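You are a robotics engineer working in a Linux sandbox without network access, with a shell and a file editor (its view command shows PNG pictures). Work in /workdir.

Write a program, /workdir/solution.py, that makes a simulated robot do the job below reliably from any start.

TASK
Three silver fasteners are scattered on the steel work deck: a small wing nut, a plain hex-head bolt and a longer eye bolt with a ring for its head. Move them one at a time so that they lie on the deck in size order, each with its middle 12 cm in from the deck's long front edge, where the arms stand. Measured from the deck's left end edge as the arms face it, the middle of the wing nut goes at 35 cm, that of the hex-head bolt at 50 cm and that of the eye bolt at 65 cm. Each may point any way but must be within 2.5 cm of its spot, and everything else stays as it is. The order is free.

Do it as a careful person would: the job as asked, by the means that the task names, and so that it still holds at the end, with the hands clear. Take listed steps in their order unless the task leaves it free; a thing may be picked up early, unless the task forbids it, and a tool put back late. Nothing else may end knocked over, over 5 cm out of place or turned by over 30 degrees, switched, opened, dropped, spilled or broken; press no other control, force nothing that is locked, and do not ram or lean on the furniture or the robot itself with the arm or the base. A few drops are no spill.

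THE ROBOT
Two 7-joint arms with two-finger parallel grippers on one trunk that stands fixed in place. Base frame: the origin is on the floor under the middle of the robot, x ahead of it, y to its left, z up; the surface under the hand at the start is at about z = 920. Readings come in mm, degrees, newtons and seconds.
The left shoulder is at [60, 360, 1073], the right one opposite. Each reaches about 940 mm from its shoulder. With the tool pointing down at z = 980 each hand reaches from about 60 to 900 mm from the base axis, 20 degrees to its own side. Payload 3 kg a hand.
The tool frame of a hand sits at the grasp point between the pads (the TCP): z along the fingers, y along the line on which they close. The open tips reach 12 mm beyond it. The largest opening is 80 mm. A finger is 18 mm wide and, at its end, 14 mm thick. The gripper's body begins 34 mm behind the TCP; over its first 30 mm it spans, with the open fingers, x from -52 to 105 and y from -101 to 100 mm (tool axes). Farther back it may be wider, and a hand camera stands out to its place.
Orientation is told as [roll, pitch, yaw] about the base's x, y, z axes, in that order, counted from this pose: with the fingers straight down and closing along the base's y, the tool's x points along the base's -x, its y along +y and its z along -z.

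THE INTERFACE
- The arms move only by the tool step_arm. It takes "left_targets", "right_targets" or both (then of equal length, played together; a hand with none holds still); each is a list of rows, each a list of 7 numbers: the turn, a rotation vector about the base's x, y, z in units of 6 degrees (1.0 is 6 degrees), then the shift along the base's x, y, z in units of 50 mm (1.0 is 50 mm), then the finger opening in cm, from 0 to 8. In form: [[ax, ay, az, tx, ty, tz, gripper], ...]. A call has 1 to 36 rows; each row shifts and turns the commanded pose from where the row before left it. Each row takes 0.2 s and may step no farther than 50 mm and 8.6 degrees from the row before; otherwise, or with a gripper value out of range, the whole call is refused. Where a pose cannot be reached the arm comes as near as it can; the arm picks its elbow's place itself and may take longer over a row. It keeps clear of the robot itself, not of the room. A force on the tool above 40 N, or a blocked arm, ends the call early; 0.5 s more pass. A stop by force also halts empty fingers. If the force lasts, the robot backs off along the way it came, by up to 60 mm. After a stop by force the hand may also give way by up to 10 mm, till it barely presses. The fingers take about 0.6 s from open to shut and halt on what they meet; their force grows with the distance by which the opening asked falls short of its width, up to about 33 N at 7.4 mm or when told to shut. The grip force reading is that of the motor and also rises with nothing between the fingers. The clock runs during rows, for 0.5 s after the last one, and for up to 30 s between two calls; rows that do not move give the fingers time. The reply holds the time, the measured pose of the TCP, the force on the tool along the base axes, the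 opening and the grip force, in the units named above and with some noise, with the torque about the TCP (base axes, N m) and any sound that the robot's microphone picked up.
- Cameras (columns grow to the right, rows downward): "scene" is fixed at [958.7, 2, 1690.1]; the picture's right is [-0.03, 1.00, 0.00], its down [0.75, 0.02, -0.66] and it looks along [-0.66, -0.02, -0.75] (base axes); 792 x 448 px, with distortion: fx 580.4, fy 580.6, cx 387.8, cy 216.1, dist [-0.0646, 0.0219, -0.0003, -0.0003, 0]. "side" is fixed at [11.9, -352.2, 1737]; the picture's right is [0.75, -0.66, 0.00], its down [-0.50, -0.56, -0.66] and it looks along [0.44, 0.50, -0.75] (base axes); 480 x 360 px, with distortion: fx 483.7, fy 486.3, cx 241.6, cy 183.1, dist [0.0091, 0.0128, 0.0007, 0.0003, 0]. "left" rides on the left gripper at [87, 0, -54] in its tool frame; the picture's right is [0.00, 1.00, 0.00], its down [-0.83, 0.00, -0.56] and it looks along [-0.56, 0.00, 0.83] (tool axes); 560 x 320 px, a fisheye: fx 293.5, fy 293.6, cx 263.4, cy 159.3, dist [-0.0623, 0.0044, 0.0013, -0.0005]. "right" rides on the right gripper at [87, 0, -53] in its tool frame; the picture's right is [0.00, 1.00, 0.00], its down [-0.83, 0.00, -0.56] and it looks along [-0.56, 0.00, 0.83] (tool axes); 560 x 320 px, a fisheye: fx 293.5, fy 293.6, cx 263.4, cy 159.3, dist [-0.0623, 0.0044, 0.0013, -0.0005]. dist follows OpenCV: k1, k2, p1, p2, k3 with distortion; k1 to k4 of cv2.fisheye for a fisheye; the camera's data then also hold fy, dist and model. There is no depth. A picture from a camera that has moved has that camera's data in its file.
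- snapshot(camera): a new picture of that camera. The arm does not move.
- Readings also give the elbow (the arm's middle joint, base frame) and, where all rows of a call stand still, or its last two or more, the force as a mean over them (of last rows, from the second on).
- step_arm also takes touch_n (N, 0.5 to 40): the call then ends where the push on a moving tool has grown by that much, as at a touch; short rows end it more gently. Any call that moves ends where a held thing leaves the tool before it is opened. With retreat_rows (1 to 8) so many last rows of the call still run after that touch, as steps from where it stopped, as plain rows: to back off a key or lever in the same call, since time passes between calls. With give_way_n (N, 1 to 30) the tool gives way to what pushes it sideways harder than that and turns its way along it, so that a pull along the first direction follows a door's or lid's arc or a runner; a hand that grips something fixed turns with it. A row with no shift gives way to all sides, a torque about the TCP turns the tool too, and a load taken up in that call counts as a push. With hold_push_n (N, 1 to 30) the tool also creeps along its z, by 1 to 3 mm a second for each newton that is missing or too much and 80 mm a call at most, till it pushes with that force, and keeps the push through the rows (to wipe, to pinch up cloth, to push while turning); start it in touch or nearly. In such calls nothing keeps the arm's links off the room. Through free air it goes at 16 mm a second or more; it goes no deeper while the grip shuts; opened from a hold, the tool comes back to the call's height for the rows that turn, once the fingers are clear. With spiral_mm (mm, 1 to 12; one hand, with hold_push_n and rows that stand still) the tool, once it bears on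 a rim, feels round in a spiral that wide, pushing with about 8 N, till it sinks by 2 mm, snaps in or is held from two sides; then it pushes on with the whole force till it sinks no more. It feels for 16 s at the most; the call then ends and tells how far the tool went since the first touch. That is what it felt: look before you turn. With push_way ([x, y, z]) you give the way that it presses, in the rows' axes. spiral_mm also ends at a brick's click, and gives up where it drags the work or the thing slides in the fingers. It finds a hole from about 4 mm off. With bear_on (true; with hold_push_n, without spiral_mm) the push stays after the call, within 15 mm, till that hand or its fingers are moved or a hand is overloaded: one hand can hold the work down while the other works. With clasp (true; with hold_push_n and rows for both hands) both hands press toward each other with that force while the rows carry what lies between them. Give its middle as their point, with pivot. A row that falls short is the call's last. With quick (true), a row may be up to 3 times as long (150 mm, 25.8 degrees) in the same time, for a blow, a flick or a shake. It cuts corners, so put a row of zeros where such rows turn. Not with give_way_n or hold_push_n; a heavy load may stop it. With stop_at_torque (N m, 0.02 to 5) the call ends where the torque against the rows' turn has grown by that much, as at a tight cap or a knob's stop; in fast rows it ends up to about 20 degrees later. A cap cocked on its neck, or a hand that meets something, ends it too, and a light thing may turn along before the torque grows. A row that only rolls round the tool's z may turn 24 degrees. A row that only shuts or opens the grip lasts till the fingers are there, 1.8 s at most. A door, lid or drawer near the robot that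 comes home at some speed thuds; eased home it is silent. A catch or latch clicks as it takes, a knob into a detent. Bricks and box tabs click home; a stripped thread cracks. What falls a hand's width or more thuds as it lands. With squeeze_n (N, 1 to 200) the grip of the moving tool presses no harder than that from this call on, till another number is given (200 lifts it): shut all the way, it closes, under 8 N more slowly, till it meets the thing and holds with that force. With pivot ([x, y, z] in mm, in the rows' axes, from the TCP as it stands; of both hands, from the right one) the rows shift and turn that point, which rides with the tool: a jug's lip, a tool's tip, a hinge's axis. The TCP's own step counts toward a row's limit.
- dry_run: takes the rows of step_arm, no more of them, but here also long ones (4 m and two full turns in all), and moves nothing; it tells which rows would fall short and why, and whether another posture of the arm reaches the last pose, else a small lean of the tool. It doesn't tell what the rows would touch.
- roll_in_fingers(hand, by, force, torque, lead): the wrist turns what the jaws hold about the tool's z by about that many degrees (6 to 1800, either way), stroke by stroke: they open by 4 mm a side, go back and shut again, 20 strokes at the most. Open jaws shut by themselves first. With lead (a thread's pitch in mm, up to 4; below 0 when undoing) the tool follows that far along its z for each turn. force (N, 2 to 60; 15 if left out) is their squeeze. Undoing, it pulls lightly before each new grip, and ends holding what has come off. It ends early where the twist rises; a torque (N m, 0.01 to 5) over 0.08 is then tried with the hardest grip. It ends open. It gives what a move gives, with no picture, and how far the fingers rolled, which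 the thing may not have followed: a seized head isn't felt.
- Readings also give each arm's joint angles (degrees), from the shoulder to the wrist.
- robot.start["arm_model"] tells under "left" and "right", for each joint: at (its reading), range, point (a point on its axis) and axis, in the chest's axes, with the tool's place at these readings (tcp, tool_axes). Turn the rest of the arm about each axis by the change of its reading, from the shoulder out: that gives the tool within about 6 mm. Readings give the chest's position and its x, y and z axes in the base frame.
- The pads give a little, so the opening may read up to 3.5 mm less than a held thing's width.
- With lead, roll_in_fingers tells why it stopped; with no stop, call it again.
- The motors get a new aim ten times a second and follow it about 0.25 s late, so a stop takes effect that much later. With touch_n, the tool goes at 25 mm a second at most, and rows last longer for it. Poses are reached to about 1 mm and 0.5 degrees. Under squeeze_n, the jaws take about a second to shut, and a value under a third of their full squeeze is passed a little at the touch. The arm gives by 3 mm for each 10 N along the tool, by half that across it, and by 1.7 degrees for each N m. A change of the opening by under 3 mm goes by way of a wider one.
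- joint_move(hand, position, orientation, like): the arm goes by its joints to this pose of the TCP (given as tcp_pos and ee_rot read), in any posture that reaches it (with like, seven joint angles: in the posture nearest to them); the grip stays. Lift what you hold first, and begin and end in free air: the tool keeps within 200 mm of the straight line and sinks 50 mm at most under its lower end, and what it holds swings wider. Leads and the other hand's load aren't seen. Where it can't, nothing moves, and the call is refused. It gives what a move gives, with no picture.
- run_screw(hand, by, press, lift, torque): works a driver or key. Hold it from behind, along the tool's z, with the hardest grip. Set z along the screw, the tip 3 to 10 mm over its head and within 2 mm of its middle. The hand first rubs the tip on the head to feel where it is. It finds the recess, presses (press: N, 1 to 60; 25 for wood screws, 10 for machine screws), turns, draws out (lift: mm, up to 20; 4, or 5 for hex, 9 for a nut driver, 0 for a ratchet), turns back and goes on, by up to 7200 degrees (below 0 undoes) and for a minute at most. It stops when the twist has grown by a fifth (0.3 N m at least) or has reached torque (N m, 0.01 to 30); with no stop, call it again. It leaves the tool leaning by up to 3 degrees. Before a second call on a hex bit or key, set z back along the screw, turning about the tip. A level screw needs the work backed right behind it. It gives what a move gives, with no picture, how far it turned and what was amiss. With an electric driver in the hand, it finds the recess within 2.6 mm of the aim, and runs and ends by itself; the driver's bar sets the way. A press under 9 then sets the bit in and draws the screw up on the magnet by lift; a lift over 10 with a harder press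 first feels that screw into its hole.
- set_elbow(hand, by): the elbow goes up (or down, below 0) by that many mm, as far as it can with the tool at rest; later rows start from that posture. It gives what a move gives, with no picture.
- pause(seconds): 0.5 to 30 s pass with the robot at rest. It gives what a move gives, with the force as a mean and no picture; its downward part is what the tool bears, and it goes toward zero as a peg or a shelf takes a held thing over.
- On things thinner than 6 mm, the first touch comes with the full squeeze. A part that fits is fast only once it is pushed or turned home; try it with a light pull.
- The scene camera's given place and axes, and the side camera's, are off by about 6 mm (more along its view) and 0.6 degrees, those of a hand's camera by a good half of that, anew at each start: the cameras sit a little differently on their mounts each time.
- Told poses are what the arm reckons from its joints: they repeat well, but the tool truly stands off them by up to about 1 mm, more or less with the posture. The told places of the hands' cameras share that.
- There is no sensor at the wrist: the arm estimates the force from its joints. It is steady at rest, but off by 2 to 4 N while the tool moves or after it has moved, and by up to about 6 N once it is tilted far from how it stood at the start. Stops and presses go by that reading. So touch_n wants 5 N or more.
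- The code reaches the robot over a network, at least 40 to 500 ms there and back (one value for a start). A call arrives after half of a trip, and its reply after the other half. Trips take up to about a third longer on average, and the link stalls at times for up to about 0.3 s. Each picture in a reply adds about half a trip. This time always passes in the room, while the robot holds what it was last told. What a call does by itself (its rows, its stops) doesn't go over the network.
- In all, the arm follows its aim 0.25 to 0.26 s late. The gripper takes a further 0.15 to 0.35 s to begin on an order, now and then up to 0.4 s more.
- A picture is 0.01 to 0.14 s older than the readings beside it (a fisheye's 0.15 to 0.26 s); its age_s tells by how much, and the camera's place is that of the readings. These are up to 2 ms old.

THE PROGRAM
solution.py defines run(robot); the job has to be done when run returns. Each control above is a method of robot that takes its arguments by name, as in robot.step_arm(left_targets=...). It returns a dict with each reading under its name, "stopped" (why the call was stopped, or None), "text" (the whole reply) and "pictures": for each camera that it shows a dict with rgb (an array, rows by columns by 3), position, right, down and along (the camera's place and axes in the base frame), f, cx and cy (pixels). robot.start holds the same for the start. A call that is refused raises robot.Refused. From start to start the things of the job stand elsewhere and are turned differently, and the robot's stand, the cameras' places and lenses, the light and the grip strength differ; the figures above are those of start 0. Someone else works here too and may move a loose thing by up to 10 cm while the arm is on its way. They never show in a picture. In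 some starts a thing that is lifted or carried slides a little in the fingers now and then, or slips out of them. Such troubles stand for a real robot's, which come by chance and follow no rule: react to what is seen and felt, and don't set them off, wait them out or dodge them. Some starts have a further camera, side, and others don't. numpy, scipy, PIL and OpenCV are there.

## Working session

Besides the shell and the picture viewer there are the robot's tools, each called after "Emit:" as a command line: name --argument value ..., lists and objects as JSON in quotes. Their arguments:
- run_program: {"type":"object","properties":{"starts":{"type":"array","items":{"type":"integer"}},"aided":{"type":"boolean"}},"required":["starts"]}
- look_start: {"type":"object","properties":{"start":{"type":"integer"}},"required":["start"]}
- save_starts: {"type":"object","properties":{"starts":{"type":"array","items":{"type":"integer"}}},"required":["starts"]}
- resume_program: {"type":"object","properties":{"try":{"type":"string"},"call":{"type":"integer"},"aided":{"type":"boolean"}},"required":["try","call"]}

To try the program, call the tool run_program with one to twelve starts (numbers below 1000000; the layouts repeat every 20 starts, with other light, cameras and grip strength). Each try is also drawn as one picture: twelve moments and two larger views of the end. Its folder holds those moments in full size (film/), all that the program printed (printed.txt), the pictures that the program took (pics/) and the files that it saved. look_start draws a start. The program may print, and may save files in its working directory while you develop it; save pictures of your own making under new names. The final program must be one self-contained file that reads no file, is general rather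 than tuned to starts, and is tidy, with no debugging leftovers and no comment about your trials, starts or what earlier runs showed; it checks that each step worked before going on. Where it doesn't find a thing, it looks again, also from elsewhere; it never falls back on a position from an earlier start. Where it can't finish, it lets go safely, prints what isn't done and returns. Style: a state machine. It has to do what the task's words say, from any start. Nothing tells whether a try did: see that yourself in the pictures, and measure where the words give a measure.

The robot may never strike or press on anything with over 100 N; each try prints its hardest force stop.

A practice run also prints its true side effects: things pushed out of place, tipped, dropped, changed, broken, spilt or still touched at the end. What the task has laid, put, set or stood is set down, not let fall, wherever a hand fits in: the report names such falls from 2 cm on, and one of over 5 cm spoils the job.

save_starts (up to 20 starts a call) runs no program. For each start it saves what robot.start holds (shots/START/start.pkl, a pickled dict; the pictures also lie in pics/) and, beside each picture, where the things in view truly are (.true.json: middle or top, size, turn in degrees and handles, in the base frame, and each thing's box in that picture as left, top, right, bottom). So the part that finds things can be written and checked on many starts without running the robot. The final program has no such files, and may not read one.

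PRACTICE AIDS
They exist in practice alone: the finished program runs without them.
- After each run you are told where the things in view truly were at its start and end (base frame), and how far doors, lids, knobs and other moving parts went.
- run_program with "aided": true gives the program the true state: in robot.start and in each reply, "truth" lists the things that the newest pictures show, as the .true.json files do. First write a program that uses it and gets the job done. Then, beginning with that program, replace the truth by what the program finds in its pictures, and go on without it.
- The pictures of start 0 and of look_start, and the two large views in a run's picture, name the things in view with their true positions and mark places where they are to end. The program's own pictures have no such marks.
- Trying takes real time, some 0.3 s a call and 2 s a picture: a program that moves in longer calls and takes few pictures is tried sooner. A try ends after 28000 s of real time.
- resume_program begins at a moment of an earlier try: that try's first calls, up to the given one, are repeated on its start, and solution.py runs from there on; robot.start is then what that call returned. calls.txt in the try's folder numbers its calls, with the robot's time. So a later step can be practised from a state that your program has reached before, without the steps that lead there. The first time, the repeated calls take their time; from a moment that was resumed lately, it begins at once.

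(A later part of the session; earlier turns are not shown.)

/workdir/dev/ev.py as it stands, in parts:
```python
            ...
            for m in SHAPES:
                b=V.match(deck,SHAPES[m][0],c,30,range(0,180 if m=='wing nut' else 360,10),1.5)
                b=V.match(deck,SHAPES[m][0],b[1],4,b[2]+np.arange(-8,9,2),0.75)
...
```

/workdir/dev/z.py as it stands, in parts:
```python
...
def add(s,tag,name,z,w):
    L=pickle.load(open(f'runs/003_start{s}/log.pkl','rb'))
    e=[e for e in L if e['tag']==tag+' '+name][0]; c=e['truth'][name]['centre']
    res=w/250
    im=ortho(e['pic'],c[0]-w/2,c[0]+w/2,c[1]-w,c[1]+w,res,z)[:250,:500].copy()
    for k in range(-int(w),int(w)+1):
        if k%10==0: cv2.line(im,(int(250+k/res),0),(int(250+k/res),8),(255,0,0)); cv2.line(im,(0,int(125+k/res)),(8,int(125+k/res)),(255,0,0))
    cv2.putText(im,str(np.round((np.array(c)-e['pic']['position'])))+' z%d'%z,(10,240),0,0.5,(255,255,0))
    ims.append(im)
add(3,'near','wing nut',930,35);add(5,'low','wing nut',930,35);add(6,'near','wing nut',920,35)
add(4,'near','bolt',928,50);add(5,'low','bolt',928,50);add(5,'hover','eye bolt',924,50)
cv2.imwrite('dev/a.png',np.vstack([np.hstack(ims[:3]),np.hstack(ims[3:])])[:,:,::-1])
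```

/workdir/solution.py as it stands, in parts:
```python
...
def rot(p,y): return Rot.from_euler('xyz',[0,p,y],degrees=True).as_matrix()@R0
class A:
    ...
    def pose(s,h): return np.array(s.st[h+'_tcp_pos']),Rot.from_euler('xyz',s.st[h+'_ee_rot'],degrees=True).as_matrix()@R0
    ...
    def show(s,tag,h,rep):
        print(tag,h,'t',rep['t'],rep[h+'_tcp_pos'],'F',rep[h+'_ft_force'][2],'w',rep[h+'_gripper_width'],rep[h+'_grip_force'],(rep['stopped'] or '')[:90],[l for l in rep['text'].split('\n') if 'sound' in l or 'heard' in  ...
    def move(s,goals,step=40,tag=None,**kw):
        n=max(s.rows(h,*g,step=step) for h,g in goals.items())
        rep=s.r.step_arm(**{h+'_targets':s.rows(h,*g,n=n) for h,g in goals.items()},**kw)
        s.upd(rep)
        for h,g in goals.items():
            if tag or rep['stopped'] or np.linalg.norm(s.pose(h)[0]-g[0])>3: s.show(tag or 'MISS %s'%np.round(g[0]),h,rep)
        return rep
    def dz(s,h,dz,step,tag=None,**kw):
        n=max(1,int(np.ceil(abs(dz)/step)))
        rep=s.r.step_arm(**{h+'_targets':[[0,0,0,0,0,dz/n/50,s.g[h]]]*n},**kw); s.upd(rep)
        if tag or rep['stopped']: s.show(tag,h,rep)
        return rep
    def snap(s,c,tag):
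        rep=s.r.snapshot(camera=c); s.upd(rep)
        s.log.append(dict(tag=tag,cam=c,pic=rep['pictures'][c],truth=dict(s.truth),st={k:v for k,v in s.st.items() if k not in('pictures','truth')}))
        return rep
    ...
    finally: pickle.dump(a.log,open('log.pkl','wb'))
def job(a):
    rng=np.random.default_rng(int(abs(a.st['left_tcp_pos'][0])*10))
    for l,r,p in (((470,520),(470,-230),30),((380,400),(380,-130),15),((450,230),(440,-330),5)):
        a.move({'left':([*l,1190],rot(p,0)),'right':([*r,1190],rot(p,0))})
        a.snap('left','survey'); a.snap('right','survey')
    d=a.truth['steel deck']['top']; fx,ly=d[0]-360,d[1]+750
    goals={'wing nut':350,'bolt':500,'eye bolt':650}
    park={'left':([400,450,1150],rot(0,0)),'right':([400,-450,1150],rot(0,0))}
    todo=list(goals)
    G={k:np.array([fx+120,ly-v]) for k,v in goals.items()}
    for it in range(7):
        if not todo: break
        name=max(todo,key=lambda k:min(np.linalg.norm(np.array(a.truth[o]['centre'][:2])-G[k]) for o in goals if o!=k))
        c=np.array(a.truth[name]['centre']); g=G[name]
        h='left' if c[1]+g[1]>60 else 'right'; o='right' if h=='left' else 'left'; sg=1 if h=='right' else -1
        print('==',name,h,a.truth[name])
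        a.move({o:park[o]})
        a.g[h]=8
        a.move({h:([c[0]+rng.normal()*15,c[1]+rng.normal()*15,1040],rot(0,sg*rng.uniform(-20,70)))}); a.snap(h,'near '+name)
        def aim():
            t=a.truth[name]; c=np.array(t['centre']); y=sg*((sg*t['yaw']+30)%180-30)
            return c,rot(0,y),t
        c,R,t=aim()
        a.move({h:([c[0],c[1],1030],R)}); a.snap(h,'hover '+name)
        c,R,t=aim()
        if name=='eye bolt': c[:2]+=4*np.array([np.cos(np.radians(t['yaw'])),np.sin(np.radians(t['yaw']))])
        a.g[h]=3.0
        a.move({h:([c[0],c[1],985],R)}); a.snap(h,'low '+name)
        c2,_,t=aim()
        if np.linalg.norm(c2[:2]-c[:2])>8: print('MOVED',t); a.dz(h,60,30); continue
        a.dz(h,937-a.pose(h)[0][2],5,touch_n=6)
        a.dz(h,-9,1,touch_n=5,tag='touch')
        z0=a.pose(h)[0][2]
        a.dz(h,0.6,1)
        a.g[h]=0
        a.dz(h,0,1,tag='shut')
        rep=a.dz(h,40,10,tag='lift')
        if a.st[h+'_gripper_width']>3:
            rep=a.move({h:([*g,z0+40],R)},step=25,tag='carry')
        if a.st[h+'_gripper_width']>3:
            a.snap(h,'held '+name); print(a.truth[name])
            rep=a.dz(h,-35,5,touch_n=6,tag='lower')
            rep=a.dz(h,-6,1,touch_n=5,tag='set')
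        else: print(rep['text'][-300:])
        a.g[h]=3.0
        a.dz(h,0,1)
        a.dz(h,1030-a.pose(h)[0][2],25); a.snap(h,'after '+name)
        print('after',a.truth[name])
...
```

```bash
cd /workdir
cat > dev/vis.py <<'E'
"""Lay a wing nut, a hex-head bolt and an eye bolt on their spots along the deck's front edge.

The hand cameras find the deck's edges and the fasteners; a state machine moves the
fasteners one at a time and checks each step by sight or by touch.
Lengths are in mm and angles in degrees, in the robot's base frame unless said otherwise.
"""
import math
from dataclasses import dataclass
from enum import Enum, auto

import cv2
import numpy as np
from scipy.ndimage import maximum_filter, uniform_filter1d
from scipy.spatial.transform import Rotation


def heading(yaw):
    return np.array([math.cos(math.radians(yaw)), math.sin(math.radians(yaw))])


def distance(a, b):
    return float(np.linalg.norm(np.subtract(a, b)))


# ---------------------------------------------------------------- the fasteners
# A shape is a list of solids, a solid a list of convex patches (points, shade) painted in
# that order. Its long axis is x.

def circle(centre, radius, axis, sides=16):
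    """Points of a circle round the x, y or z axis (0, 1 or 2)."""
    turn = np.arange(sides) * 2 * np.pi / sides
    points = np.tile(np.array(centre, float), (sides, 1))
    points[:, (axis + 1) % 3] += radius * np.cos(turn)
    points[:, (axis + 2) % 3] += radius * np.sin(turn)
    return points


def rod(start, end, radius, height=0.0, sides=8):
    return np.vstack([circle((x, 0, height), radius, 0, sides) for x in (start, end)])


def wing_nut(upright):
    outline = [(5.5, 4), (12, 7.5), (17.5, 12), (19, 16), (17, 19), (13, 17.5), (5.5, 10)]
    wings = [[(np.array([(side * x, y, z) for x, z in outline for y in (-1.5, 1.5)]), 0.6)]
             for side in (-1, 1)]
    top = circle((0, 0, 10), 6, 2)
    hub = [(np.vstack([circle((0, 0, 0), 7.5, 2), top]), 0.6 if upright else 1.4)]
    if upright:
        hub += [(top, 1.5), (circle((0, 0, 10), 3.5, 2), 0.4)]
    return [hub] + wings


def hex_bolt():
    head = rod(22, 28.5, 9.6, sides=6)
    return [[(rod(-29, 22, 5), 0.6), (rod(-29, 22, 2.2, 2.5), 1.5)],
            [(head, 0.8), (head[head[:, 2] > 8], 1.3)]]


def eye_bolt():
    patches = []
    for radius, height, shade in ((3.8, 0, 0.6), (1.7, 2, 1.5)):
        section = circle((11.5, 0, height), radius, 1, 8)
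        ring = [Rotation.from_euler("z", turn, degrees=True).apply(section) + (27.2, 0, 0)
                for turn in range(0, 361, 20)]
        patches.append((rod(-42.5, 14, radius, height), shade))
        patches += [(np.vstack(pair), shade) for pair in zip(ring, ring[1:])]
    return [patches]


def resting(shape, roll=0.0, pitch=0.0):
    """The shape tipped by these angles and lying on z = 0 with its middle over the origin."""
    tip = Rotation.from_euler("xy", [roll, pitch], degrees=True)
    every = tip.apply(np.vstack([points for solid in shape for points, _ in solid]))
    origin = np.append((every.min(0) + every.max(0))[:2] / 2, every[:, 2].min())
    return [[(tip.apply(points) - origin, shade) for points, shade in solid] for solid in shape]


@dataclass(frozen=True)
class Kind:
    station: float      # its spot's distance from the deck's left edge
    length: float
    breadth: float
    hold_at: float      # where it is gripped, from its middle toward its head
    held: tuple         # the finger openings that are read when it is held there
    opening: float      # the finger opening that clears it
    shapes: tuple       # the ways in which it can lie


KINDS = {
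    "wing nut": Kind(350, 38, 15, 0, (5, 21), 34,
                     (resting(wing_nut(True)), resting(wing_nut(False), roll=108))),
    "hex bolt": Kind(500, 58, 20, 2, (6, 12), 28,
                     (resting(hex_bolt(), pitch=-2),)),
    "eye bolt": Kind(650, 85, 32, -4, (4, 10), 26,
                     (resting(eye_bolt()),)),
}
SPOT_DEPTH = 120.0


@dataclass
class Sighting:
    name: str
    xy: np.ndarray
    yaw: float
    score: float

    def axis(self):
        """Points along its length."""
        half = KINDS[self.name].length / 2
        return self.xy + np.linspace(-half, half, 15)[:, None] * heading(self.yaw)


def gap(points, others):
    """The least distance between two sets of points."""
    return float(np.linalg.norm(np.atleast_2d(points)[:, None] - np.atleast_2d(others), axis=2).min())


# ---------------------------------------------------------------- seeing

@dataclass
class Deck:
    """The deck's frame: depth runs in from the front edge, station along it from the left edge."""
    corner: np.ndarray
    yaw: float

    def axes(self):
        return np.array([heading(self.yaw), heading(self.yaw - 90)])

    def point(self, depth, station):
        return self.corner + np.stack(np.broadcast_arrays(depth, station), -1) @ self.axes()

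    def measure(self, xy):
        return (xy - self.corner) @ self.axes().T

    def holds(self, xy):
        return self.measure(xy).min(-1) > 5


def fine_detail(grey, cell):
    """A log-brightness map without grain and without soft shadows and stains."""
    return (cv2.GaussianBlur(grey, (0, 0), max(0.8 / cell, 0.6))
            - cv2.GaussianBlur(grey, (0, 0), max(2.0 / cell, 1.3)))


def edge_field(grey, cell):
    """Edge directions as doubled angles, so that light and dark edges count alike."""
    detail = fine_detail(grey, cell)
    gx = cv2.Sobel(detail, cv2.CV_32F, 0, 1, scale=1 / (8 * cell))
    gy = cv2.Sobel(detail, cv2.CV_32F, 1, 0, scale=1 / (8 * cell))
    norm = gx * gx + gy * gy + View.FAINT_EDGE ** 2
    field = np.dstack([(gx * gx - gy * gy) / norm, 2 * gx * gy / norm])
    return cv2.GaussianBlur(field, (0, 0), 0.8 / cell)


def likeness(product, model_energy, picture_energy):
    return product / np.sqrt(model_energy * (np.maximum(picture_energy, 0) + 0.05 * model_energy))


class View:
    """A hand camera's picture, read as a map of the deck's plane."""

    FAINT_EDGE = 0.016      # change of log brightness per mm
    MID_HEIGHT = 6.0        # fasteners are mapped at this height over the deck
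    MARGIN = 6.0            # the bare deck round a shape that counts in a match
    COARSE, FINE = 1.5, 0.75
    WIDEST_RAY = 0.95       # radians from the camera's axis
    FINGER_SLOPE = 0.24     # rays that point farther down the picture may meet the fingers

    def __init__(self, picture, height):
        self.picture = picture
        self.height = height
        self.eye = np.array(picture["position"], float)
        self.axes = np.array([picture["right"], picture["down"], picture["along"]], float)
        grey = cv2.cvtColor(np.ascontiguousarray(picture["rgb"]), cv2.COLOR_RGB2GRAY)
        self.grey = np.log(grey.astype(np.float32) + 10)

    def sample(self, xy, lift=0.0):
        """Log brightness at a grid of places, and which of them the camera sees."""
        lens = self.picture
        ray = (np.dstack([xy, np.full(xy.shape[:2], self.height + lift)]) - self.eye) @ self.axes.T
        off_axis = np.hypot(ray[..., 0], ray[..., 1]) + 1e-9
        angle = np.arctan2(off_axis, ray[..., 2])
        scale = angle * np.polyval([*lens["dist"][3::-1], 1], angle ** 2) / off_axis
        u = (lens["cx"] + lens["f"] * ray[..., 0] * scale).astype(np.float32)
        v = (lens["cy"] + lens["fy"] * ray[..., 1] * scale).astype(np.float32)
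        rows, columns = self.grey.shape
        seen = ((u > 2) & (u < columns - 3) & (v > 2) & (v < rows - 3)
                & (angle < self.WIDEST_RAY) & (ray[..., 1] < self.FINGER_SLOPE * ray[..., 2]))
        return cv2.remap(self.grey, u, v, cv2.INTER_CUBIC, borderMode=cv2.BORDER_REPLICATE), seen

    def line_support(self, xy, cell):
        """For each row of a grid, the share of it that lies on an edge; NaN if little is seen."""
        grey, seen = self.sample(xy)
        if not seen.any():
            return np.full(len(xy), np.nan)
        slope = np.abs(uniform_filter1d(np.gradient(fine_detail(grey, cell), axis=0), 9, axis=1))
        noise = 5 * np.median(slope[seen]) + 1e-4
        strength = slope ** 2 / (slope ** 2 + noise ** 2) * seen
        count = seen.sum(1)
        return np.where(count >= 25, strength.sum(1) / np.maximum(count, 1), np.nan)

    def field(self, deck, xy, cell):
        grey, seen = self.sample(xy, self.MID_HEIGHT)
        return edge_field(grey, cell) * (seen & deck.holds(xy))[..., None].astype(np.float32)

    def template(self, shape, xy, yaw, cell):
        """The edge field that a shape would show, its outline with a margin, and its first cell."""
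        turn = np.array([heading(yaw), heading(yaw + 90)])
        foot = xy - self.eye[:2]
        above = self.eye[2] - self.height
        eye = np.append(turn @ -foot, above)
        far_first = sorted(shape, key=lambda solid: -distance(solid[0][0].mean(0), eye))
        patches = [((foot + points[:, :2] @ turn) * (above - self.MID_HEIGHT) / (above - points[:, 2:])
                    - foot, shade) for solid in far_first for points, shade in solid]
        every = np.vstack([points for points, _ in patches])
        first = np.floor((every.min(0) - self.MARGIN) / cell).astype(int)
        size = np.ceil((every.max(0) + self.MARGIN) / cell).astype(int) - first + 1
        drawn = np.full(size, 128, np.uint8)
        for points, shade in patches:
            corners = np.round((points / cell - first)[:, ::-1] * 16).astype(np.int32)
            cv2.fillConvexPoly(drawn, cv2.convexHull(corners), int(128 * shade), cv2.LINE_AA, 4)
        disc = cv2.getStructuringElement(cv2.MORPH_ELLIPSE, (2 * int(self.MARGIN / cell) + 1,) * 2)
        outline = cv2.dilate((drawn != 128).astype(np.float32), disc)
        return edge_field(np.log(drawn.astype(np.float32)), cell), outline, first

    def match(self, deck, shape, xy, reach, yaws, cell):
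        """The best (likeness, place, yaw) of a shape within reach of xy."""
        shifts, half = int(reach / cell), int((reach + 75) / cell)
        field = self.field(deck, square(xy, half, cell), cell)
        energy = (field ** 2).sum(2)
        best = (0.0, xy, 0.0)
        for yaw in yaws:
            model, outline, first = self.template(shape, xy, yaw, cell)
            low, high = half - shifts + first, half + shifts + first + outline.shape
            if low.min() < 0 or high.max() > len(field):
                continue
            window = np.s_[low[0]:high[0], low[1]:high[1]]
            score = likeness(cv2.matchTemplate(field[window], model, cv2.TM_CCORR), (model ** 2).sum(),
                             cv2.matchTemplate(energy[window], outline, cv2.TM_CCORR))
            at = np.unravel_index(score.argmax(), score.shape)
            if score[at] > best[0]:
                best = (float(score[at]), xy + (np.array(at) - shifts) * cell, float(yaw))
        return best

    def weakest_third(self, deck, shape, xy, yaw):
        """The likeness of that third of a shape's length which fits worst."""
        model, outline, first = self.template(shape, xy, yaw, self.FINE)
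        offsets = (np.dstack(np.indices(outline.shape)) + first) * self.FINE
        field = self.field(deck, xy + offsets, self.FINE)[outline > 0]
        model, along = model[outline > 0], offsets[outline > 0] @ heading(yaw)
        third = np.minimum(3 * (along - along.min()) // np.ptp(along), 2)
        return min(float(likeness((model[third == k] * field[third == k]).sum(),
                                  (model[third == k] ** 2).sum(), (field[third == k] ** 2).sum()))
                   for k in range(3))

    def busy_places(self, deck, xy, reach):
        """Places within reach of xy where there are sharp edges."""
        grid = square(xy, int((reach + 30) / self.COARSE), self.COARSE)
        energy = cv2.GaussianBlur((self.field(deck, grid, self.COARSE) ** 2).sum(2), (0, 0), 6)
        peaks = (energy == maximum_filter(energy, 27)) & (energy > 0.012)
        return [place for place in grid[peaks]
                if distance(place, xy) < reach + 25 and deck.measure(place)[0] < DEEPEST]

    def fasteners(self, deck, xy, reach):
        """What looks like a fastener within reach of xy, the likeliest first."""
        found = []
        for seed in self.busy_places(deck, xy, reach):
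            for name, kind in KINDS.items():
                for shape in kind.shapes:
                    score, place, yaw = self.match(deck, shape, seed, kind.length / 2,
                                                   range(0, 360, 10), self.COARSE)
                    if score < 0.3:
                        continue
                    score, place, yaw = self.match(deck, shape, place, 6,
                                                   yaw + np.arange(-8, 9, 2), self.FINE)
                    weakest = max(self.weakest_third(deck, shape, place, yaw), 0)
                    found.append(Sighting(name, place, yaw, math.sqrt(score * weakest)))
        kept = []
        for sighting in sorted(found, key=lambda s: -s.score):
            if all(gap(sighting.xy, better.axis()) > KINDS[better.name].breadth / 2 for better in kept):
                kept.append(sighting)
        return kept


DEEPEST = 400.0


def square(centre, half, cell):
    steps = np.arange(-half, half + 1) * cell
    return centre + np.dstack(np.meshgrid(steps, steps, indexing="ij"))


def common_lines(views, xy, cell):
    """How well each row of a grid is an edge in all the views that see it (two at least).

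    Only an edge in the deck's plane stays on the same row from one view to the next.
    """
    each = np.array([view.line_support(xy, cell) for view in views])
    seen = ~np.isnan(each)
    near = maximum_filter(np.where(seen, each, 0), (1, 9))
    least = np.where(seen, near, 1).min(0)
    mean = np.where(seen, each, 0).sum(0) / np.maximum(seen.sum(0), 1)
    return np.where(seen.sum(0) >= 2, least, 0), mean


def innermost_edge(views, xy, cell):
    """The first row of a grid, counted from inside the deck, that is an edge; None without one."""
    least, mean = common_lines(views, xy, cell)
    rows = np.flatnonzero(least > max(0.4, 0.7 * least.max()))
    if not len(rows):
        return None
    rows = np.arange(rows[0], min(rows[0] + 9, len(mean)))
    return np.average(rows, weights=mean[rows] ** 2)


def find_deck(views):
    """The deck's frame from its front and left edges, or None if either isn't seen."""
    cell = 1.5
    depths, stations = np.arange(600, 180, -cell)[:, None], np.arange(-400, 400, 4.0)

    def front_grid(yaw):
        return Deck(np.zeros(2), yaw).point(depths, stations)

    def sharpness(yaw):
        return sum(np.nanmax(view.line_support(front_grid(yaw), cell), initial=0) for view in views)

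    yaw = max(np.arange(-14, 14.1, 1.0), key=sharpness)
    yaw = max(yaw + np.arange(-0.8, 0.9, 0.2), key=sharpness)
    row = innermost_edge(views, front_grid(yaw), cell)
    if row is None:
        return None
    front = Deck(heading(yaw) * (depths[0, 0] - row * cell), yaw)
    stations = np.arange(-250, -900, -cell)[:, None]
    row = innermost_edge(views, front.point(np.arange(15, 260, 4.0), stations), cell)
    if row is None:
        return None
    return Deck(front.point(0, stations[0, 0] - row * cell), yaw)
E
cat > dev/evdeck.py <<'E'
import sys,pickle,glob,time; sys.path.insert(0,'dev')
from vis import *
for f in sorted(glob.glob('runs/003_start*/log.pkl')):
    L=pickle.load(open(f,'rb'))
    d=L[5]['truth']['steel deck']['top']; fx,ly=d[0]-360,d[1]+750
    t=time.time(); out=[]
    for sel in (L[:4],L[:6]):
        D=find_deck([View(e['pic'],920.) for e in sel])
        out.append(None if D is None else (np.round(D.point(120,500)-[fx+120,ly-500],1),round(D.yaw,1)))
    print(f[5:15],fx,ly,out,round(time.time()-t,1))
E
cat > dev/evfp.py <<'E'
import sys,pickle,glob,time; sys.path.insert(0,'dev')
from vis import *
cv2.setNumThreads(1)
N={'hex bolt':'bolt'}
for f in sorted(glob.glob('runs/003_start*/log.pkl')):
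    L=pickle.load(open(f,'rb'))
    d=L[5]['truth']['steel deck']['top']; D=Deck(np.array([d[0]-360,d[1]+750]),0.)
    for e in L[4:6]:
        t=time.time(); V=View(e['pic'],920.); c=np.array([D.corner[0]+170,V.eye[1]])
        T=[];F=[]
        for s in V.fasteners(D,c,240):
            er=distance(s.xy,e['truth'][N.get(s.name,s.name)]['centre'][:2])
            if er<20: T.append(f'{s.name[:3]} {s.score:.2f} e{er:.0f}')
            elif s.score>0.33: F.append(f'{s.name[:3]} {s.score:.2f} {np.round(D.measure(s.xy)).astype(int)}')
        print(f[9:15],e['cam'][0],len(V.busy_places(D,c,240)),round(time.time()-t),'T',T,'F',F)
E
python3 dev/evdeck.py > dev/o1 2>&1 & python3 dev/evfp.py > dev/o2 2>&1; wait; cat dev/o1 dev/o2
```

```text
003_start0 360.0 550.0 [(array([12.8, -5.4]), np.float64(-0.2)), (array([13. , -5.7]), np.float64(-0.2))] 1.6
003_start1 310.0 550.0 [(array([10.1, -3.7]), np.float64(-0.2)), (array([ 9.1, -4. ]), np.float64(-0.2))] 1.6
003_start2 360.0 600.0 [(array([ 7.9, -9.4]), np.float64(-0.4)), (array([  8.5, -10.5]), np.float64(-0.4))] 1.4
003_start3 360.0 600.0 [(array([13.8, -9.2]), np.float64(-0.0)), (array([ 14.1, -10.3]), np.float64(-0.2))] 1.7
003_start4 410.0 500.0 [None, (array([12.6, -3.6]), np.float64(-0.2))] 1.5
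003_start5 310.0 550.0 [(array([13.3, -6.2]), np.float64(-0.2)), (array([13.5, -6.3]), np.float64(-0.2))] 1.7
003_start6 360.0 500.0 [(array([11.3, -7.6]), np.float64(-0.2)), (array([11.6, -7.9]), np.float64(-0.2))] 1.4
003_start7 360.0 600.0 [(array([12.3, -3.4]), np.float64(0.2)), (array([12.4, -3.5]), np.float64(0.2))] 1.6
003_start8 410.0 550.0 [None, None] 1.4
003_start9 410.0 500.0 [(array([10.8, -4. ]), np.float64(0.2)), (array([11. , -4.7]), np.float64(0.2))] 1.2
start0 l 7 2 T ['eye 0.84 e4', 'hex 0.80 e3'] F ['hex 0.45 [  6 378]', 'hex 0.41 [  6 170]', 'hex 0.37 [299 464]']
start0 r 8 2 T ['win 0.65 e6'] F ['hex 0.46 [  9 870]', 'eye 0.46 [292 926]', 'hex 0.45 [290 751]', 'hex 0.39 [  12 1021]', 'hex 0.38 [ 14 756]']
start1 l 8 2 T ['eye 0.89 e5', 'hex 0.78 e5'] F ['hex 0.49 [323 435]', 'hex 0.41 [346 287]', 'hex 0.38 [349 350]', 'hex 0.38 [330 220]', 'hex 0.37 [300 470]', 'win 0.36 [317 449]']
start1 r 10 2 T ['win 0.56 e4'] F ['hex 0.52 [330 915]', 'hex 0.51 [298 843]', 'hex 0.49 [336 766]', 'hex 0.44 [324 695]', 'eye 0.43 [292 926]', 'hex 0.42 [290 753]', 'win 0.37 [ 329 1053]', 'eye 0.34 [ 312 1008]']
start2 l 11 3 T ['eye 0.88 e4', 'hex 0.64 e7'] F ['hex 0.51 [294 462]', 'hex 0.45 [  5 328]', 'hex 0.44 [  6 244]', 'hex 0.44 [  5 375]', 'hex 0.42 [  7 148]', 'hex 0.41 [298 523]', 'hex 0.40 [  4 539]', 'hex 0.37 [297 583]']
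start2 r 10 2 T ['win 0.61 e3'] F ['eye 0.48 [290 923]', 'hex 0.43 [  4 884]', 'hex 0.41 [  4 968]', 'hex 0.41 [  4 796]', 'hex 0.41 [  4 743]', 'hex 0.41 [288 747]', 'hex 0.37 [   4 1101]']
start3 l 10 2 T ['eye 0.81 e4', 'hex 0.49 e6'] F ['hex 0.49 [ 10 330]', 'hex 0.45 [ 16 269]', 'hex 0.43 [ 10 245]', 'hex 0.42 [  9 469]', 'eye 0.36 [302 476]']
start3 r 7 2 T ['win 0.63 e2'] F ['hex 0.46 [  9 928]', 'hex 0.45 [ 10 991]', 'hex 0.44 [288 919]', 'hex 0.44 [290 749]', 'hex 0.42 [   7 1079]']
start4 l 5 1 T ['eye 0.62 e2', 'win 0.55 e4'] F ['hex 0.45 [ 14 130]', 'hex 0.42 [  5 308]', 'hex 0.37 [  4 378]']
start4 r 5 1 T [] F ['hex 0.49 [ 12 805]', 'hex 0.44 [ 12 925]', 'hex 0.42 [ 13 704]']
start5 l 9 2 T ['eye 0.87 e3', 'hex 0.78 e2'] F ['hex 0.64 [330 438]', 'hex 0.39 [316 508]']
start5 r 10 2 T ['win 0.61 e3'] F ['hex 0.59 [288 915]', 'hex 0.54 [330 912]', 'hex 0.52 [298 841]', 'hex 0.49 [295 963]', 'hex 0.44 [292 750]', 'hex 0.43 [335 764]', 'hex 0.41 [ 311 1021]', 'win 0.38 [316 684]']
start6 l 11 3 T ['eye 0.86 e5', 'hex 0.77 e5'] F ['hex 0.49 [  6 264]', 'hex 0.43 [  6 353]', 'hex 0.42 [  6 167]', 'hex 0.41 [  5 421]', 'hex 0.40 [  5 486]', 'hex 0.37 [209  11]', 'hex 0.36 [298 464]']
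start6 r 8 2 T ['win 0.63 e3'] F ['hex 0.44 [288 921]', 'hex 0.44 [ 10 748]', 'hex 0.43 [ 11 861]', 'hex 0.42 [ 10 668]', 'hex 0.37 [ 10 957]']
start7 l 12 3 T ['eye 0.81 e2', 'hex 0.64 e1', 'win 0.61 e1'] F ['hex 0.45 [  9 376]', 'hex 0.44 [  7 453]', 'hex 0.41 [  6 244]', 'hex 0.39 [  6 190]']
start7 r 6 1 T [] F ['hex 0.43 [  5 872]', 'eye 0.43 [290 921]', 'win 0.41 [287 768]', 'hex 0.39 [  11 1013]']
start8 l 6 1 T ['eye 0.74 e3', 'hex 0.57 e1'] F ['hex 0.47 [ 12 270]', 'hex 0.46 [ 12 392]', 'hex 0.44 [ 13 463]', 'hex 0.40 [ 14 158]']
start8 r 5 1 T ['win 0.46 e2'] F ['hex 0.48 [ 12 828]', 'hex 0.45 [ 12 782]', 'hex 0.42 [ 12 911]']
start9 l 9 2 T ['eye 0.71 e7', 'hex 0.40 e4'] F ['hex 0.41 [  4 362]', 'hex 0.38 [ 13 166]', 'hex 0.38 [230   8]', 'hex 0.37 [  4 428]', 'hex 0.36 [181   9]', 'eye 0.34 [12 49]']
start9 r 5 1 T ['win 0.65 e10'] F ['hex 0.49 [ 11 818]', 'hex 0.43 [ 12 954]', 'hex 0.41 [  15 1024]', 'hex 0.39 [ 13 700]']
```

```bash
cd /workdir; cat > dev/prof.py <<'E'
import sys,pickle,glob,time; sys.path.insert(0,'dev')
from vis import *
R={}
for f in sorted(glob.glob('runs/003_start*/log.pkl')):
    L=pickle.load(open(f,'rb'))
    d=L[5]['truth']['steel deck']['top']; D=Deck(np.array([d[0]-360,d[1]+750.]),0.)
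    o=[]
    for e in L[:6]:
        V=View(e['pic'],920.); t=np.arange(-25,25,0.5); st=D.measure(V.eye[:2])
        g,s=V.sample(D.point(t[:,None],np.arange(max(20,st[1]-150),st[1]+150,2.)))
        p=np.gradient((g*s).sum(1)/np.maximum(s.sum(1),1)); k=np.argmax(p*(t>-5))
        o.append(f'{t[k]:5.1f}')
    for e in L[:6:2]:
        V=View(e['pic'],920.)
        g,s=V.sample(D.point(np.arange(20,200,2.),t[:,None]))
        p=np.gradient((g*s).sum(1)/np.maximum(s.sum(1),1)); k=np.argmax(np.abs(p))
        o.append(f'L{t[k]:5.1f}({p[k]:.3f})')
    print(f[9:15],' '.join(o))
ims=[]
for s,i in ((0,0),(0,2),(8,0),(8,2)):
    L=pickle.load(open(f'runs/003_start{s}/log.pkl','rb')); d=L[5]['truth']['steel deck']['top']; D=Deck(np.array([d[0]-360,d[1]+750.]),0.)
    g,se=View(L[i]['pic'],920.).sample(D.point(np.arange(-40,120,0.6)[:,None],np.arange(-40,120,0.6)))
    im=cv2.cvtColor(np.clip((np.exp(g)-60)*1.6,0,255).astype('u1'),8); im[67,::6]=(0,0,255); im[::6,67]=(0,0,255); ims.append(im)
cv2.imwrite('dev/a.png',np.hstack(ims))
E
python3 dev/prof.py
```

```text
start0  10.5  12.5   9.5  10.5  11.5  13.5 L  2.0(0.065) L  4.5(0.067) L  4.0(0.049)
start1   5.0   9.0   7.5   9.5 -25.0  22.0 L  1.0(0.044) L  2.5(0.082) L  4.0(0.078)
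start2   8.5   8.5   6.0   6.5  10.0   8.0 L  6.5(0.055) L 10.0(0.066) L 13.5(0.045)
start3  13.0  13.5  11.5  11.0  14.5  12.5 L  7.0(0.061) L 10.0(0.079) L 12.5(0.064)
start4  13.0  14.0  11.0  11.0  12.0  11.0 L  1.0(0.052) L  2.5(0.044) L  1.0(0.044)
start5  12.0   9.0  14.0   9.0 -25.0  22.0 L  3.0(0.042) L  4.0(0.043) L  4.5(0.035)
start6  10.0  12.5   9.0  10.5  12.0  11.5 L  4.0(0.086) L  7.5(0.063) L  8.0(0.070)
start7  13.0  11.0  11.5   8.5  12.5  11.0 L  1.5(0.043) L  0.5(0.051) L -0.5(0.034)
start8  13.5  13.0  11.5  10.5  12.0  12.0 L  1.0(0.047) L  1.5(0.052) L -0.5(0.043)
start9  10.5  11.0   7.5   9.0   9.0  11.0 L  1.5(0.094) L  4.0(0.073) L  6.5(0.081)
```

View /workdir/dev/a.png

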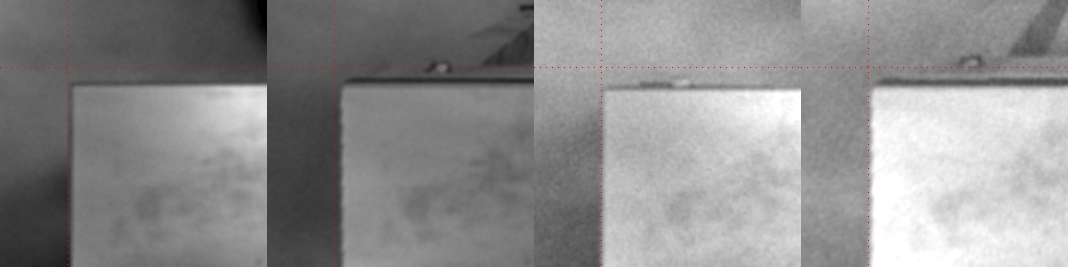

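```bash
cd /workdir
cp solution.py dev/collect1.py
python3 - <<'E'
s=open('/workdir/dev/collect1.py').read()
s=s[:s.index('def job(a)')].replace("print(tag,h,","0 and print(tag,h,")
s+='''
def job(a):
    rng=np.random.default_rng(int(abs(a.st['left_tcp_pos'][0])*10))
    for l,r,p in (((490,400),(490,-150),42),((400,330),(400,-220),15)):
        a.move({'left':([*l,1190],rot(p,0)),'right':([*r,1190],rot(p,0))})
        a.snap('left','edge'); a.snap('right','edge')
    d=a.truth['steel deck']['top']; fx,ly=d[0]-350,d[1]+750
    a.move({'left':([fx+70,ly-40,1080],rot(20,0)),'right':([fx+70,ly-750,1080],rot(20,0))})
    a.snap('left','edge2'); a.snap('right','edge2')
    for l,r in ((200,700),(450,950)):
        a.move({'left':([fx+80,ly-l,1170],rot(5,0)),'right':([fx+80,ly-r,1170],rot(5,0))})
        a.snap('left','survey'); a.snap('right','survey')
    park={'left':([380,520,1150],rot(0,0)),'right':([380,-520,1150],rot(0,0))}
    a.move(park)
    for dep,stn in ((300,750),(300,930),(20,800)):
        a.move({'right':([fx+dep,ly-stn,1030],rot(0,rng.uniform(20,110)))}); a.snap('right','clutter')
    for name in ('bolt','wing nut'):
        c=np.array(a.truth[name]['centre']); h='right'; R=rot(0,90)
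        if np.hypot(c[0]-60,c[1]+360)>760: continue
        a.g[h]=3.4
        a.move({h:([c[0],c[1],1030],R)}); a.snap(h,'hover '+name)
        c=np.array(a.truth[name]['centre']); R=rot(0,(a.truth[name]['yaw']+30)%180-30)
        a.move({h:([c[0],c[1],985],R)}); a.snap(h,'low '+name)
        a.dz(h,934-a.pose(h)[0][2],5,touch_n=6)
        a.g[h]=0; a.dz(h,0,1); a.dz(h,60,20)
        T=Rot.from_rotvec(np.radians([20 if name=='bolt' else 0,0 if name=='bolt' else 55,0])).as_matrix()@rot(0,90)
        a.move({h:([fx+150,c[1],985 if name=='bolt' else 1005],T)})
        a.g[h]=4; a.dz(h,0,1); a.dz(h,60,20)
        a.move({h:([fx+80,c[1],1170],rot(5,0))}); a.snap(h,'survey')
        c=np.array(a.truth[name]['centre']); print(name,a.truth[name]['tilt'],a.truth[name]['foot_top_z'])
        if c[2]<900: continue
        a.move({h:([c[0],c[1],1030],rot(0,30))}); a.snap(h,'near '+name)
        R=rot(0,(a.truth[name]['yaw']+30)%180-30)
        a.move({h:([c[0],c[1],1030],R)}); a.snap(h,'hover '+name)
        a.move({h:([c[0],c[1],985],R)}); a.snap(h,'low '+name)
        a.dz(h,60,30)
    a.move({'right':park['right']})
    for dep,stn in ((320,440),(310,290),(20,300)):
        a.move({'left':([fx+dep,ly-stn,1030],rot(0,-rng.uniform(20,110)))}); a.snap('left','clutter')
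'''
open('/workdir/solution.py','w').write(s)
E
```

```text
(no output)
```

Emit:
run_program --starts '[10,11,13,14,15,17,19]' --aided true

```text
start 10: the program ran to its end; ended at 89 s after 67 calls; force stops 0; side effects: wing nut was dropped, not set down; wing nut was let fall 7 cm into its place; bolt was let fall 3 cm into its place; picture: runs/004_start10/film.png
truly, at the start (base frame, mm): wing nut middle [411.0, -75.0, 930.0], turned -90.0 degrees; steel deck top [720.0, -150.0, 920.0], turned -90.0 degrees; bolt middle [417.0, 212.0, 929.0], turned -90.0 degrees; eye bolt middle [603.0, 103.0, 924.0], turned -90.0 degrees; wire brush middle [690.0, 350.0, 940.0], turned -82.0 degrees; aluminium offcut middle [665.0, -150.0, 923.0], turned -110.0 degrees; aluminium offcut middle [715.0, -160.0, 923.0], turned -85.0 degrees; aluminium offcut middle [675.0, -235.0, 923.0], turned -60.0 degrees; gas nozzle middle [791.0, -212.0, 932.0], turned -132.0 degrees; pliers middle [672.0, -372.0, 928.0], turned -85.0 degrees; scouring pad middle [810.0, 340.0, 925.0], turned -78.0 degrees; aluminium test panel middle [740.0, 40.0, 931.0], turned -87.0 degrees; torch trigger middle [813.0, -369.0, 935.0], slid to -0.0 (shut 0.0, open 5.0); welding torch middle [804.0, -347.0, 933.0], turned -132.0 degrees; sponge middle [880.0, 460.0, 936.0]; nozzle reamer middle [964.0, -184.0, 929.0], turned -86.0 degrees
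truly, at the end (base frame, mm): wing nut middle [460.0, -78.0, 925.0], turned -146.0 degrees; steel deck top [720.0, -150.0, 920.0], turned -90.0 degrees; bolt middle [531.0, 212.0, 928.0], turned -94.0 degrees; eye bolt middle [603.0, 103.0, 924.0], turned -90.0 degrees; wire brush middle [690.0, 350.0, 940.0], turned -82.0 degrees; pliers middle [672.0, -372.0, 928.0], turned -85.0 degrees; scouring pad middle [810.0, 340.0, 925.0], turned -78.0 degrees; aluminium test panel middle [740.0, 40.0, 931.0], turned -87.0 degrees
truly, parts that move: torch trigger slides from 0 (shut) to 5 (open) mm: -0 at the start, -0 to -0 on the way, -0 at the end; spray bottle trigger turns from 0 (shut) to 20 (open) degrees: -0 at the start, -0 to -0 on the way, -0 at the end
bolt 60 [915.0, 942.0]
wing nut 114 [916.0, 935.0]

start 11: the program ran to its end; ended at 80 s after 67 calls; force stops 0; side effects: wing nut was dropped, not set down; wing nut was let fall 7 cm into its place; picture: runs/004_start11/film.png
truly, at the start (base frame, mm): wing nut middle [568.0, -237.0, 930.0], turned -90.0 degrees; steel deck top [770.0, -200.0, 920.0], turned -90.0 degrees; bolt middle [611.0, 94.0, 929.0], turned -90.0 degrees; eye bolt middle [660.0, -68.0, 924.0], turned -90.0 degrees; aluminium offcut middle [725.0, -285.0, 923.0], turned -60.0 degrees; aluminium offcut middle [715.0, -200.0, 923.0], turned -110.0 degrees; pliers middle [722.0, -422.0, 928.0], turned -85.0 degrees; aluminium offcut middle [765.0, -210.0, 923.0], turned -85.0 degrees; gas nozzle middle [841.0, -261.0, 932.0], turned -132.0 degrees; wire brush middle [740.0, 300.0, 940.0], turned -82.0 degrees; torch trigger middle [863.0, -419.0, 935.0], slid to -0.0 (shut 0.0, open 5.0); welding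 torch middle [854.0, -396.0, 933.0], turned -132.0 degrees; aluminium test panel middle [790.0, -10.0, 931.0], turned -87.0 degrees
truly, at the end (base frame, mm): wing nut middle [478.0, -238.0, 926.0], turned -89.0 degrees; steel deck top [770.0, -200.0, 920.0], turned -90.0 degrees; bolt middle [610.0, 92.0, 929.0], turned -92.0 degrees; eye bolt middle [660.0, -68.0, 924.0], turned -90.0 degrees; wire brush middle [740.0, 300.0, 940.0], turned -82.0 degrees; pliers middle [722.0, -422.0, 928.0], turned -85.0 degrees; scouring pad middle [860.0, 290.0, 925.0], turned -78.0 degrees; aluminium test panel middle [790.0, -10.0, 931.0], turned -87.0 degrees
truly, parts that move: torch trigger slides from 0 (shut) to 5 (open) mm: -0 at the start, -0 to -0 on the way, -0 at the end
bolt 0 [920.0, 937.0]
wing nut 90 [920.0, 932.0]

start 13: the program ran to its end; ended at 81 s after 67 calls; force stops 0; side effects: wing nut was dropped, not set down; wing nut was let fall 7 cm into its place; picture: runs/004_start13/film.png
truly, at the start (base frame, mm): wing nut middle [475.0, -171.0, 930.0], turned -90.0 degrees; steel deck top [720.0, -150.0, 920.0], turned -90.0 degrees; bolt middle [395.0, 150.0, 929.0], turned -90.0 degrees; eye bolt middle [404.0, 27.0, 924.0], turned -90.0 degrees; wire brush middle [690.0, 350.0, 940.0], turned -82.0 degrees; aluminium offcut middle [665.0, -150.0, 923.0], turned -110.0 degrees; aluminium offcut middle [675.0, -235.0, 923.0], turned -60.0 degrees; aluminium offcut middle [715.0, -160.0, 923.0], turned -85.0 degrees; gas nozzle middle [791.0, -212.0, 932.0], turned -132.0 degrees; pliers middle [672.0, -372.0, 928.0], turned -85.0 degrees; torch trigger middle [813.0, -369.0, 935.0], slid to -0.0 (shut 0.0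, open 5.0); scouring pad middle [810.0, 340.0, 925.0], turned -78.0 degrees; aluminium test panel middle [740.0, 40.0, 931.0], turned -87.0 degrees; welding torch middle [804.0, -347.0, 933.0], turned -132.0 degrees; nozzle reamer middle [964.0, -184.0, 929.0], turned -86.0 degrees; sponge middle [880.0, 460.0, 936.0]
truly, at the end (base frame, mm): wing nut middle [440.0, -172.0, 926.0], turned -87.0 degrees; steel deck top [720.0, -150.0, 920.0], turned -90.0 degrees; bolt middle [422.0, 104.0, 929.0], turned -90.0 degrees; eye bolt middle [404.0, 27.0, 924.0], turned -90.0 degrees; wire brush middle [690.0, 350.0, 940.0], turned -82.0 degrees; pliers middle [672.0, -372.0, 928.0], turned -85.0 degrees; scouring pad middle [810.0, 340.0, 925.0], turned -78.0 degrees; aluminium test panel middle [740.0, 40.0, 931.0], turned -87.0 degrees
truly, parts that move: torch trigger slides from 0 (shut) to 5 (open) mm: -0 at the start, -0 to -0 on the way, -0 at the end
bolt 0 [920.0, 937.0]
wing nut 90 [920.0, 932.0]

start 14: the program ran to its end; ended at 90 s after 67 calls; force stops 0; side effects: wing nut was dropped, not set down; bolt was dropped, not set down; wing nut was let fall 8 cm into its place; bolt was let fall 5 cm into its place; picture: runs/004_start14/film.png
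truly, at the start (base frame, mm): wing nut middle [412.0, -191.0, 930.0], turned -90.0 degrees; steel deck top [720.0, -200.0, 920.0], turned -90.0 degrees; bolt middle [528.0, 218.0, 929.0], turned -90.0 degrees; eye bolt middle [612.0, -36.0, 924.0], turned -90.0 degrees; wire brush middle [690.0, 300.0, 940.0], turned -82.0 degrees; aluminium offcut middle [665.0, -200.0, 923.0], turned -110.0 degrees; aluminium offcut middle [715.0, -210.0, 923.0], turned -85.0 degrees; aluminium offcut middle [675.0, -285.0, 923.0], turned -60.0 degrees; scouring pad middle [810.0, 290.0, 925.0], turned -78.0 degrees; gas nozzle middle [791.0, -262.0, 932.0], turned -132.0 degrees; aluminium test panel middle [740.0, -10.0, 931.0], turned -87.0 degrees; pliers middle [672.0, -422.0, 928.0], turned -85.0 degrees; sponge middle [880.0, 410.0, 936.0]; torch trigger middle [813.0, -419.0, 935.0], slid to -0.0 (shut 0.0, open 5.0); welding torch middle [804.0, -397.0, 933.0], turned -132.0 degrees; spray bottle middle [1000.0, 220.0, 1055.0], turned 70.0 degrees
truly, at the end (base frame, mm): wing nut middle [508.0, -190.0, 925.0], turned -89.0 degrees; steel deck top [720.0, -200.0, 920.0], turned -90.0 degrees; bolt middle [506.0, 215.0, 928.0], turned -29.0 degrees; eye bolt middle [612.0, -36.0, 924.0], turned -90.0 degrees; wire brush middle [690.0, 300.0, 940.0], turned -82.0 degrees; pliers middle [672.0, -422.0, 928.0], turned -85.0 degrees; scouring pad middle [810.0, 290.0, 925.0], turned -78.0 degrees; aluminium offcut middle [675.0, -285.0, 923.0], turned -60.0 degrees; aluminium test panel middle [740.0, -10.0, 931.0], turned -87.0 degrees
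truly, parts that move: torch trigger slides from 0 (shut) to 5 (open) mm: -0 at the start, -0 to -0 on the way, -0 at the end
bolt 60 [915.0, 942.0]
wing nut 114 [916.0, 935.0]

start 15: the program ran to its end; ended at 95 s after 67 calls; force stops 0; side effects: bolt was dropped, not set down; wing nut was dropped, not set down; wing nut was let fall 6 cm into its place; bolt was let fall 5 cm into its place; picture: runs/004_start15/film.png
truly, at the start (base frame, mm): wing nut middle [375.0, -223.0, 930.0], turned -90.0 degrees; steel deck top [670.0, -200.0, 920.0], turned -90.0 degrees; bolt middle [361.0, 131.0, 929.0], turned -90.0 degrees; eye bolt middle [507.0, -46.0, 924.0], turned -90.0 degrees; wire brush middle [640.0, 300.0, 940.0], turned -82.0 degrees; aluminium offcut middle [625.0, -285.0, 923.0], turned -60.0 degrees; scouring pad middle [760.0, 290.0, 925.0], turned -78.0 degrees; aluminium offcut middle [615.0, -200.0, 923.0], turned -110.0 degrees; aluminium offcut middle [665.0, -210.0, 923.0], turned -85.0 degrees; pliers middle [622.0, -422.0, 928.0], turned -85.0 degrees; gas nozzle middle [741.0, -262.0, 932.0], turned -132.0 degrees; aluminium test panel middle [690.0, -10.0, 931.0], turned -87.0 degrees; spray bottle trigger middle [938.0, 185.0, 1145.0], turned to -0.0 degrees (shut 0.0, open 20.0); sponge middle [830.0, 410.0, 936.0]; spray bottle middle [950.0, 220.0, 1055.0], turned 70.0 degrees; torch trigger middle [763.0, -419.0, 935.0], slid to -0.0 (shut 0.0, open 5.0)
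truly, at the end (base frame, mm): wing nut middle [402.0, -244.0, 925.0], turned -56.0 degrees; steel deck top [670.0, -200.0, 920.0], turned -90.0 degrees; bolt middle [460.0, 140.0, 926.0], turned -39.0 degrees; eye bolt middle [507.0, -46.0, 924.0], turned -90.0 degrees; wire brush middle [640.0, 300.0, 940.0], turned -82.0 degrees; pliers middle [622.0, -422.0, 928.0], turned -85.0 degrees; aluminium offcut middle [625.0, -285.0, 923.0], turned -60.0 degrees; scouring pad middle [760.0, 290.0, 925.0], turned -78.0 degrees; aluminium test panel middle [690.0, -10.0, 931.0], turned -87.0 degrees
truly, parts that move: spray bottle trigger turns from 0 (shut) to 20 (open) degrees: -0 at the start, -0 to -0 on the way, -0 at the end; torch trigger slides from 0 (shut) to 5 (open) mm: -0 at the start, -0 to -0 on the way, -0 at the end
bolt 119 [911.0, 942.0]
wing nut 114 [916.0, 935.0]

start 17: the program ran to its end; ended at 82 s after 67 calls; force stops 0; side effects: wing nut was dropped, not set down; bolt was dropped, not set down; wing nut was let fall 8 cm into its place; bolt was let fall 5 cm into its place; picture: runs/004_start17/film.png
truly, at the start (base frame, mm): wing nut middle [457.0, -174.0, 930.0], turned -90.0 degrees; steel deck top [720.0, -150.0, 920.0], turned -90.0 degrees; bolt middle [578.0, 124.0, 929.0], turned -90.0 degrees; eye bolt middle [606.0, -16.0, 924.0], turned -90.0 degrees; wire brush middle [690.0, 350.0, 940.0], turned -82.0 degrees; aluminium offcut middle [665.0, -150.0, 923.0], turned -110.0 degrees; aluminium offcut middle [715.0, -160.0, 923.0], turned -85.0 degrees; aluminium offcut middle [675.0, -235.0, 923.0], turned -60.0 degrees; scouring pad middle [810.0, 340.0, 925.0], turned -78.0 degrees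; gas nozzle middle [791.0, -212.0, 932.0], turned -132.0 degrees; aluminium test panel middle [740.0, 40.0, 931.0], turned -87.0 degrees; pliers middle [672.0, -372.0, 928.0], turned -85.0 degrees; sponge middle [880.0, 460.0, 936.0]; torch trigger middle [813.0, -369.0, 935.0], slid to -0.0 (shut 0.0, open 5.0); welding torch middle [804.0, -347.0, 933.0], turned -132.0 degrees
truly, at the end (base frame, mm): wing nut middle [476.0, -173.0, 925.0], turned -95.0 degrees; steel deck top [720.0, -150.0, 920.0], turned -90.0 degrees; bolt middle [505.0, 136.0, 928.0], turned -11.0 degrees; eye bolt middle [606.0, -16.0, 924.0], turned -90.0 degrees; wire brush middle [690.0, 350.0, 940.0], turned -82.0 degrees; pliers middle [672.0, -372.0, 928.0], turned -85.0 degrees; scouring pad middle [810.0, 340.0, 925.0], turned -78.0 degrees; aluminium test panel middle [740.0, 40.0, 931.0], turned -87.0 degrees
truly, parts that move: torch trigger slides from 0 (shut) to 5 (open) mm: -0 at the start, -0 to -0 on the way, -0 at the end
bolt 60 [915.0, 942.0]
wing nut 114 [916.0, 935.0]

start 19: the program ran to its end; ended at 113 s after 67 calls; force stops 0; side effects: wing nut was dropped, not set down; wing nut was let fall 7 cm into its place; picture: runs/004_start19/film.png
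truly, at the start (base frame, mm): wing nut middle [530.0, -295.0, 930.0], turned -90.0 degrees; steel deck top [720.0, -250.0, 920.0], turned -90.0 degrees; bolt middle [428.0, 54.0, 929.0], turned -90.0 degrees; eye bolt middle [622.0, -30.0, 924.0], turned -90.0 degrees; aluminium offcut middle [675.0, -335.0, 923.0], turned -60.0 degrees; pliers middle [672.0, -472.0, 928.0], turned -85.0 degrees; aluminium offcut middle [665.0, -250.0, 923.0], turned -110.0 degrees; aluminium offcut middle [715.0, -260.0, 923.0], turned -85.0 degrees; wire brush middle [690.0, 250.0, 940.0], turned -82.0 degrees; gas nozzle middle [791.0, -311.0, 932.0], turned -132.0 degrees; torch trigger middle [813.0, -469.0, 935.0], slid to -0.0 (shut 0.0, open 5.0); welding torch middle [804.0, -446.0, 933.0], turned -132.0 degrees; aluminium test panel middle [740.0, -60.0, 931.0], turned -87.0 degrees; scouring pad middle [810.0, 240.0, 925.0], turned -78.0 degrees; spray bottle trigger middle [987.0, 136.0, 1145.0], turned to -0.0 degrees (shut 0.0, open 20.0); nozzle reamer middle [964.0, -284.0, 929.0], turned -86.0 degrees
truly, at the end (base frame, mm): wing nut middle [429.0, -296.0, 930.0], turned -89.0 degrees; steel deck top [720.0, -250.0, 920.0], turned -90.0 degrees; bolt middle [427.0, 48.0, 929.0], turned -89.0 degrees; eye bolt middle [622.0, -30.0, 924.0], turned -90.0 degrees; wire brush middle [690.0, 250.0, 940.0], turned -82.0 degrees; pliers middle [672.0, -472.0, 928.0], turned -85.0 degrees; aluminium offcut middle [675.0, -335.0, 923.0], turned -60.0 degrees; scouring pad middle [810.0, 240.0, 925.0], turned -78.0 degrees; aluminium test panel middle [740.0, -60.0, 931.0], turned -87.0 degrees
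truly, parts that move: torch trigger slides from 0 (shut) to 5 (open) mm: -0 at the start, -0 to -0 on the way, -0 at the end; spray bottle trigger turns from 0 (shut) to 20 (open) degrees: -0 at the start, -0 to -0 on the way, -0 at the end
bolt 0 [920.0, 937.0]
wing nut 0 [920.0, 939.0]
```

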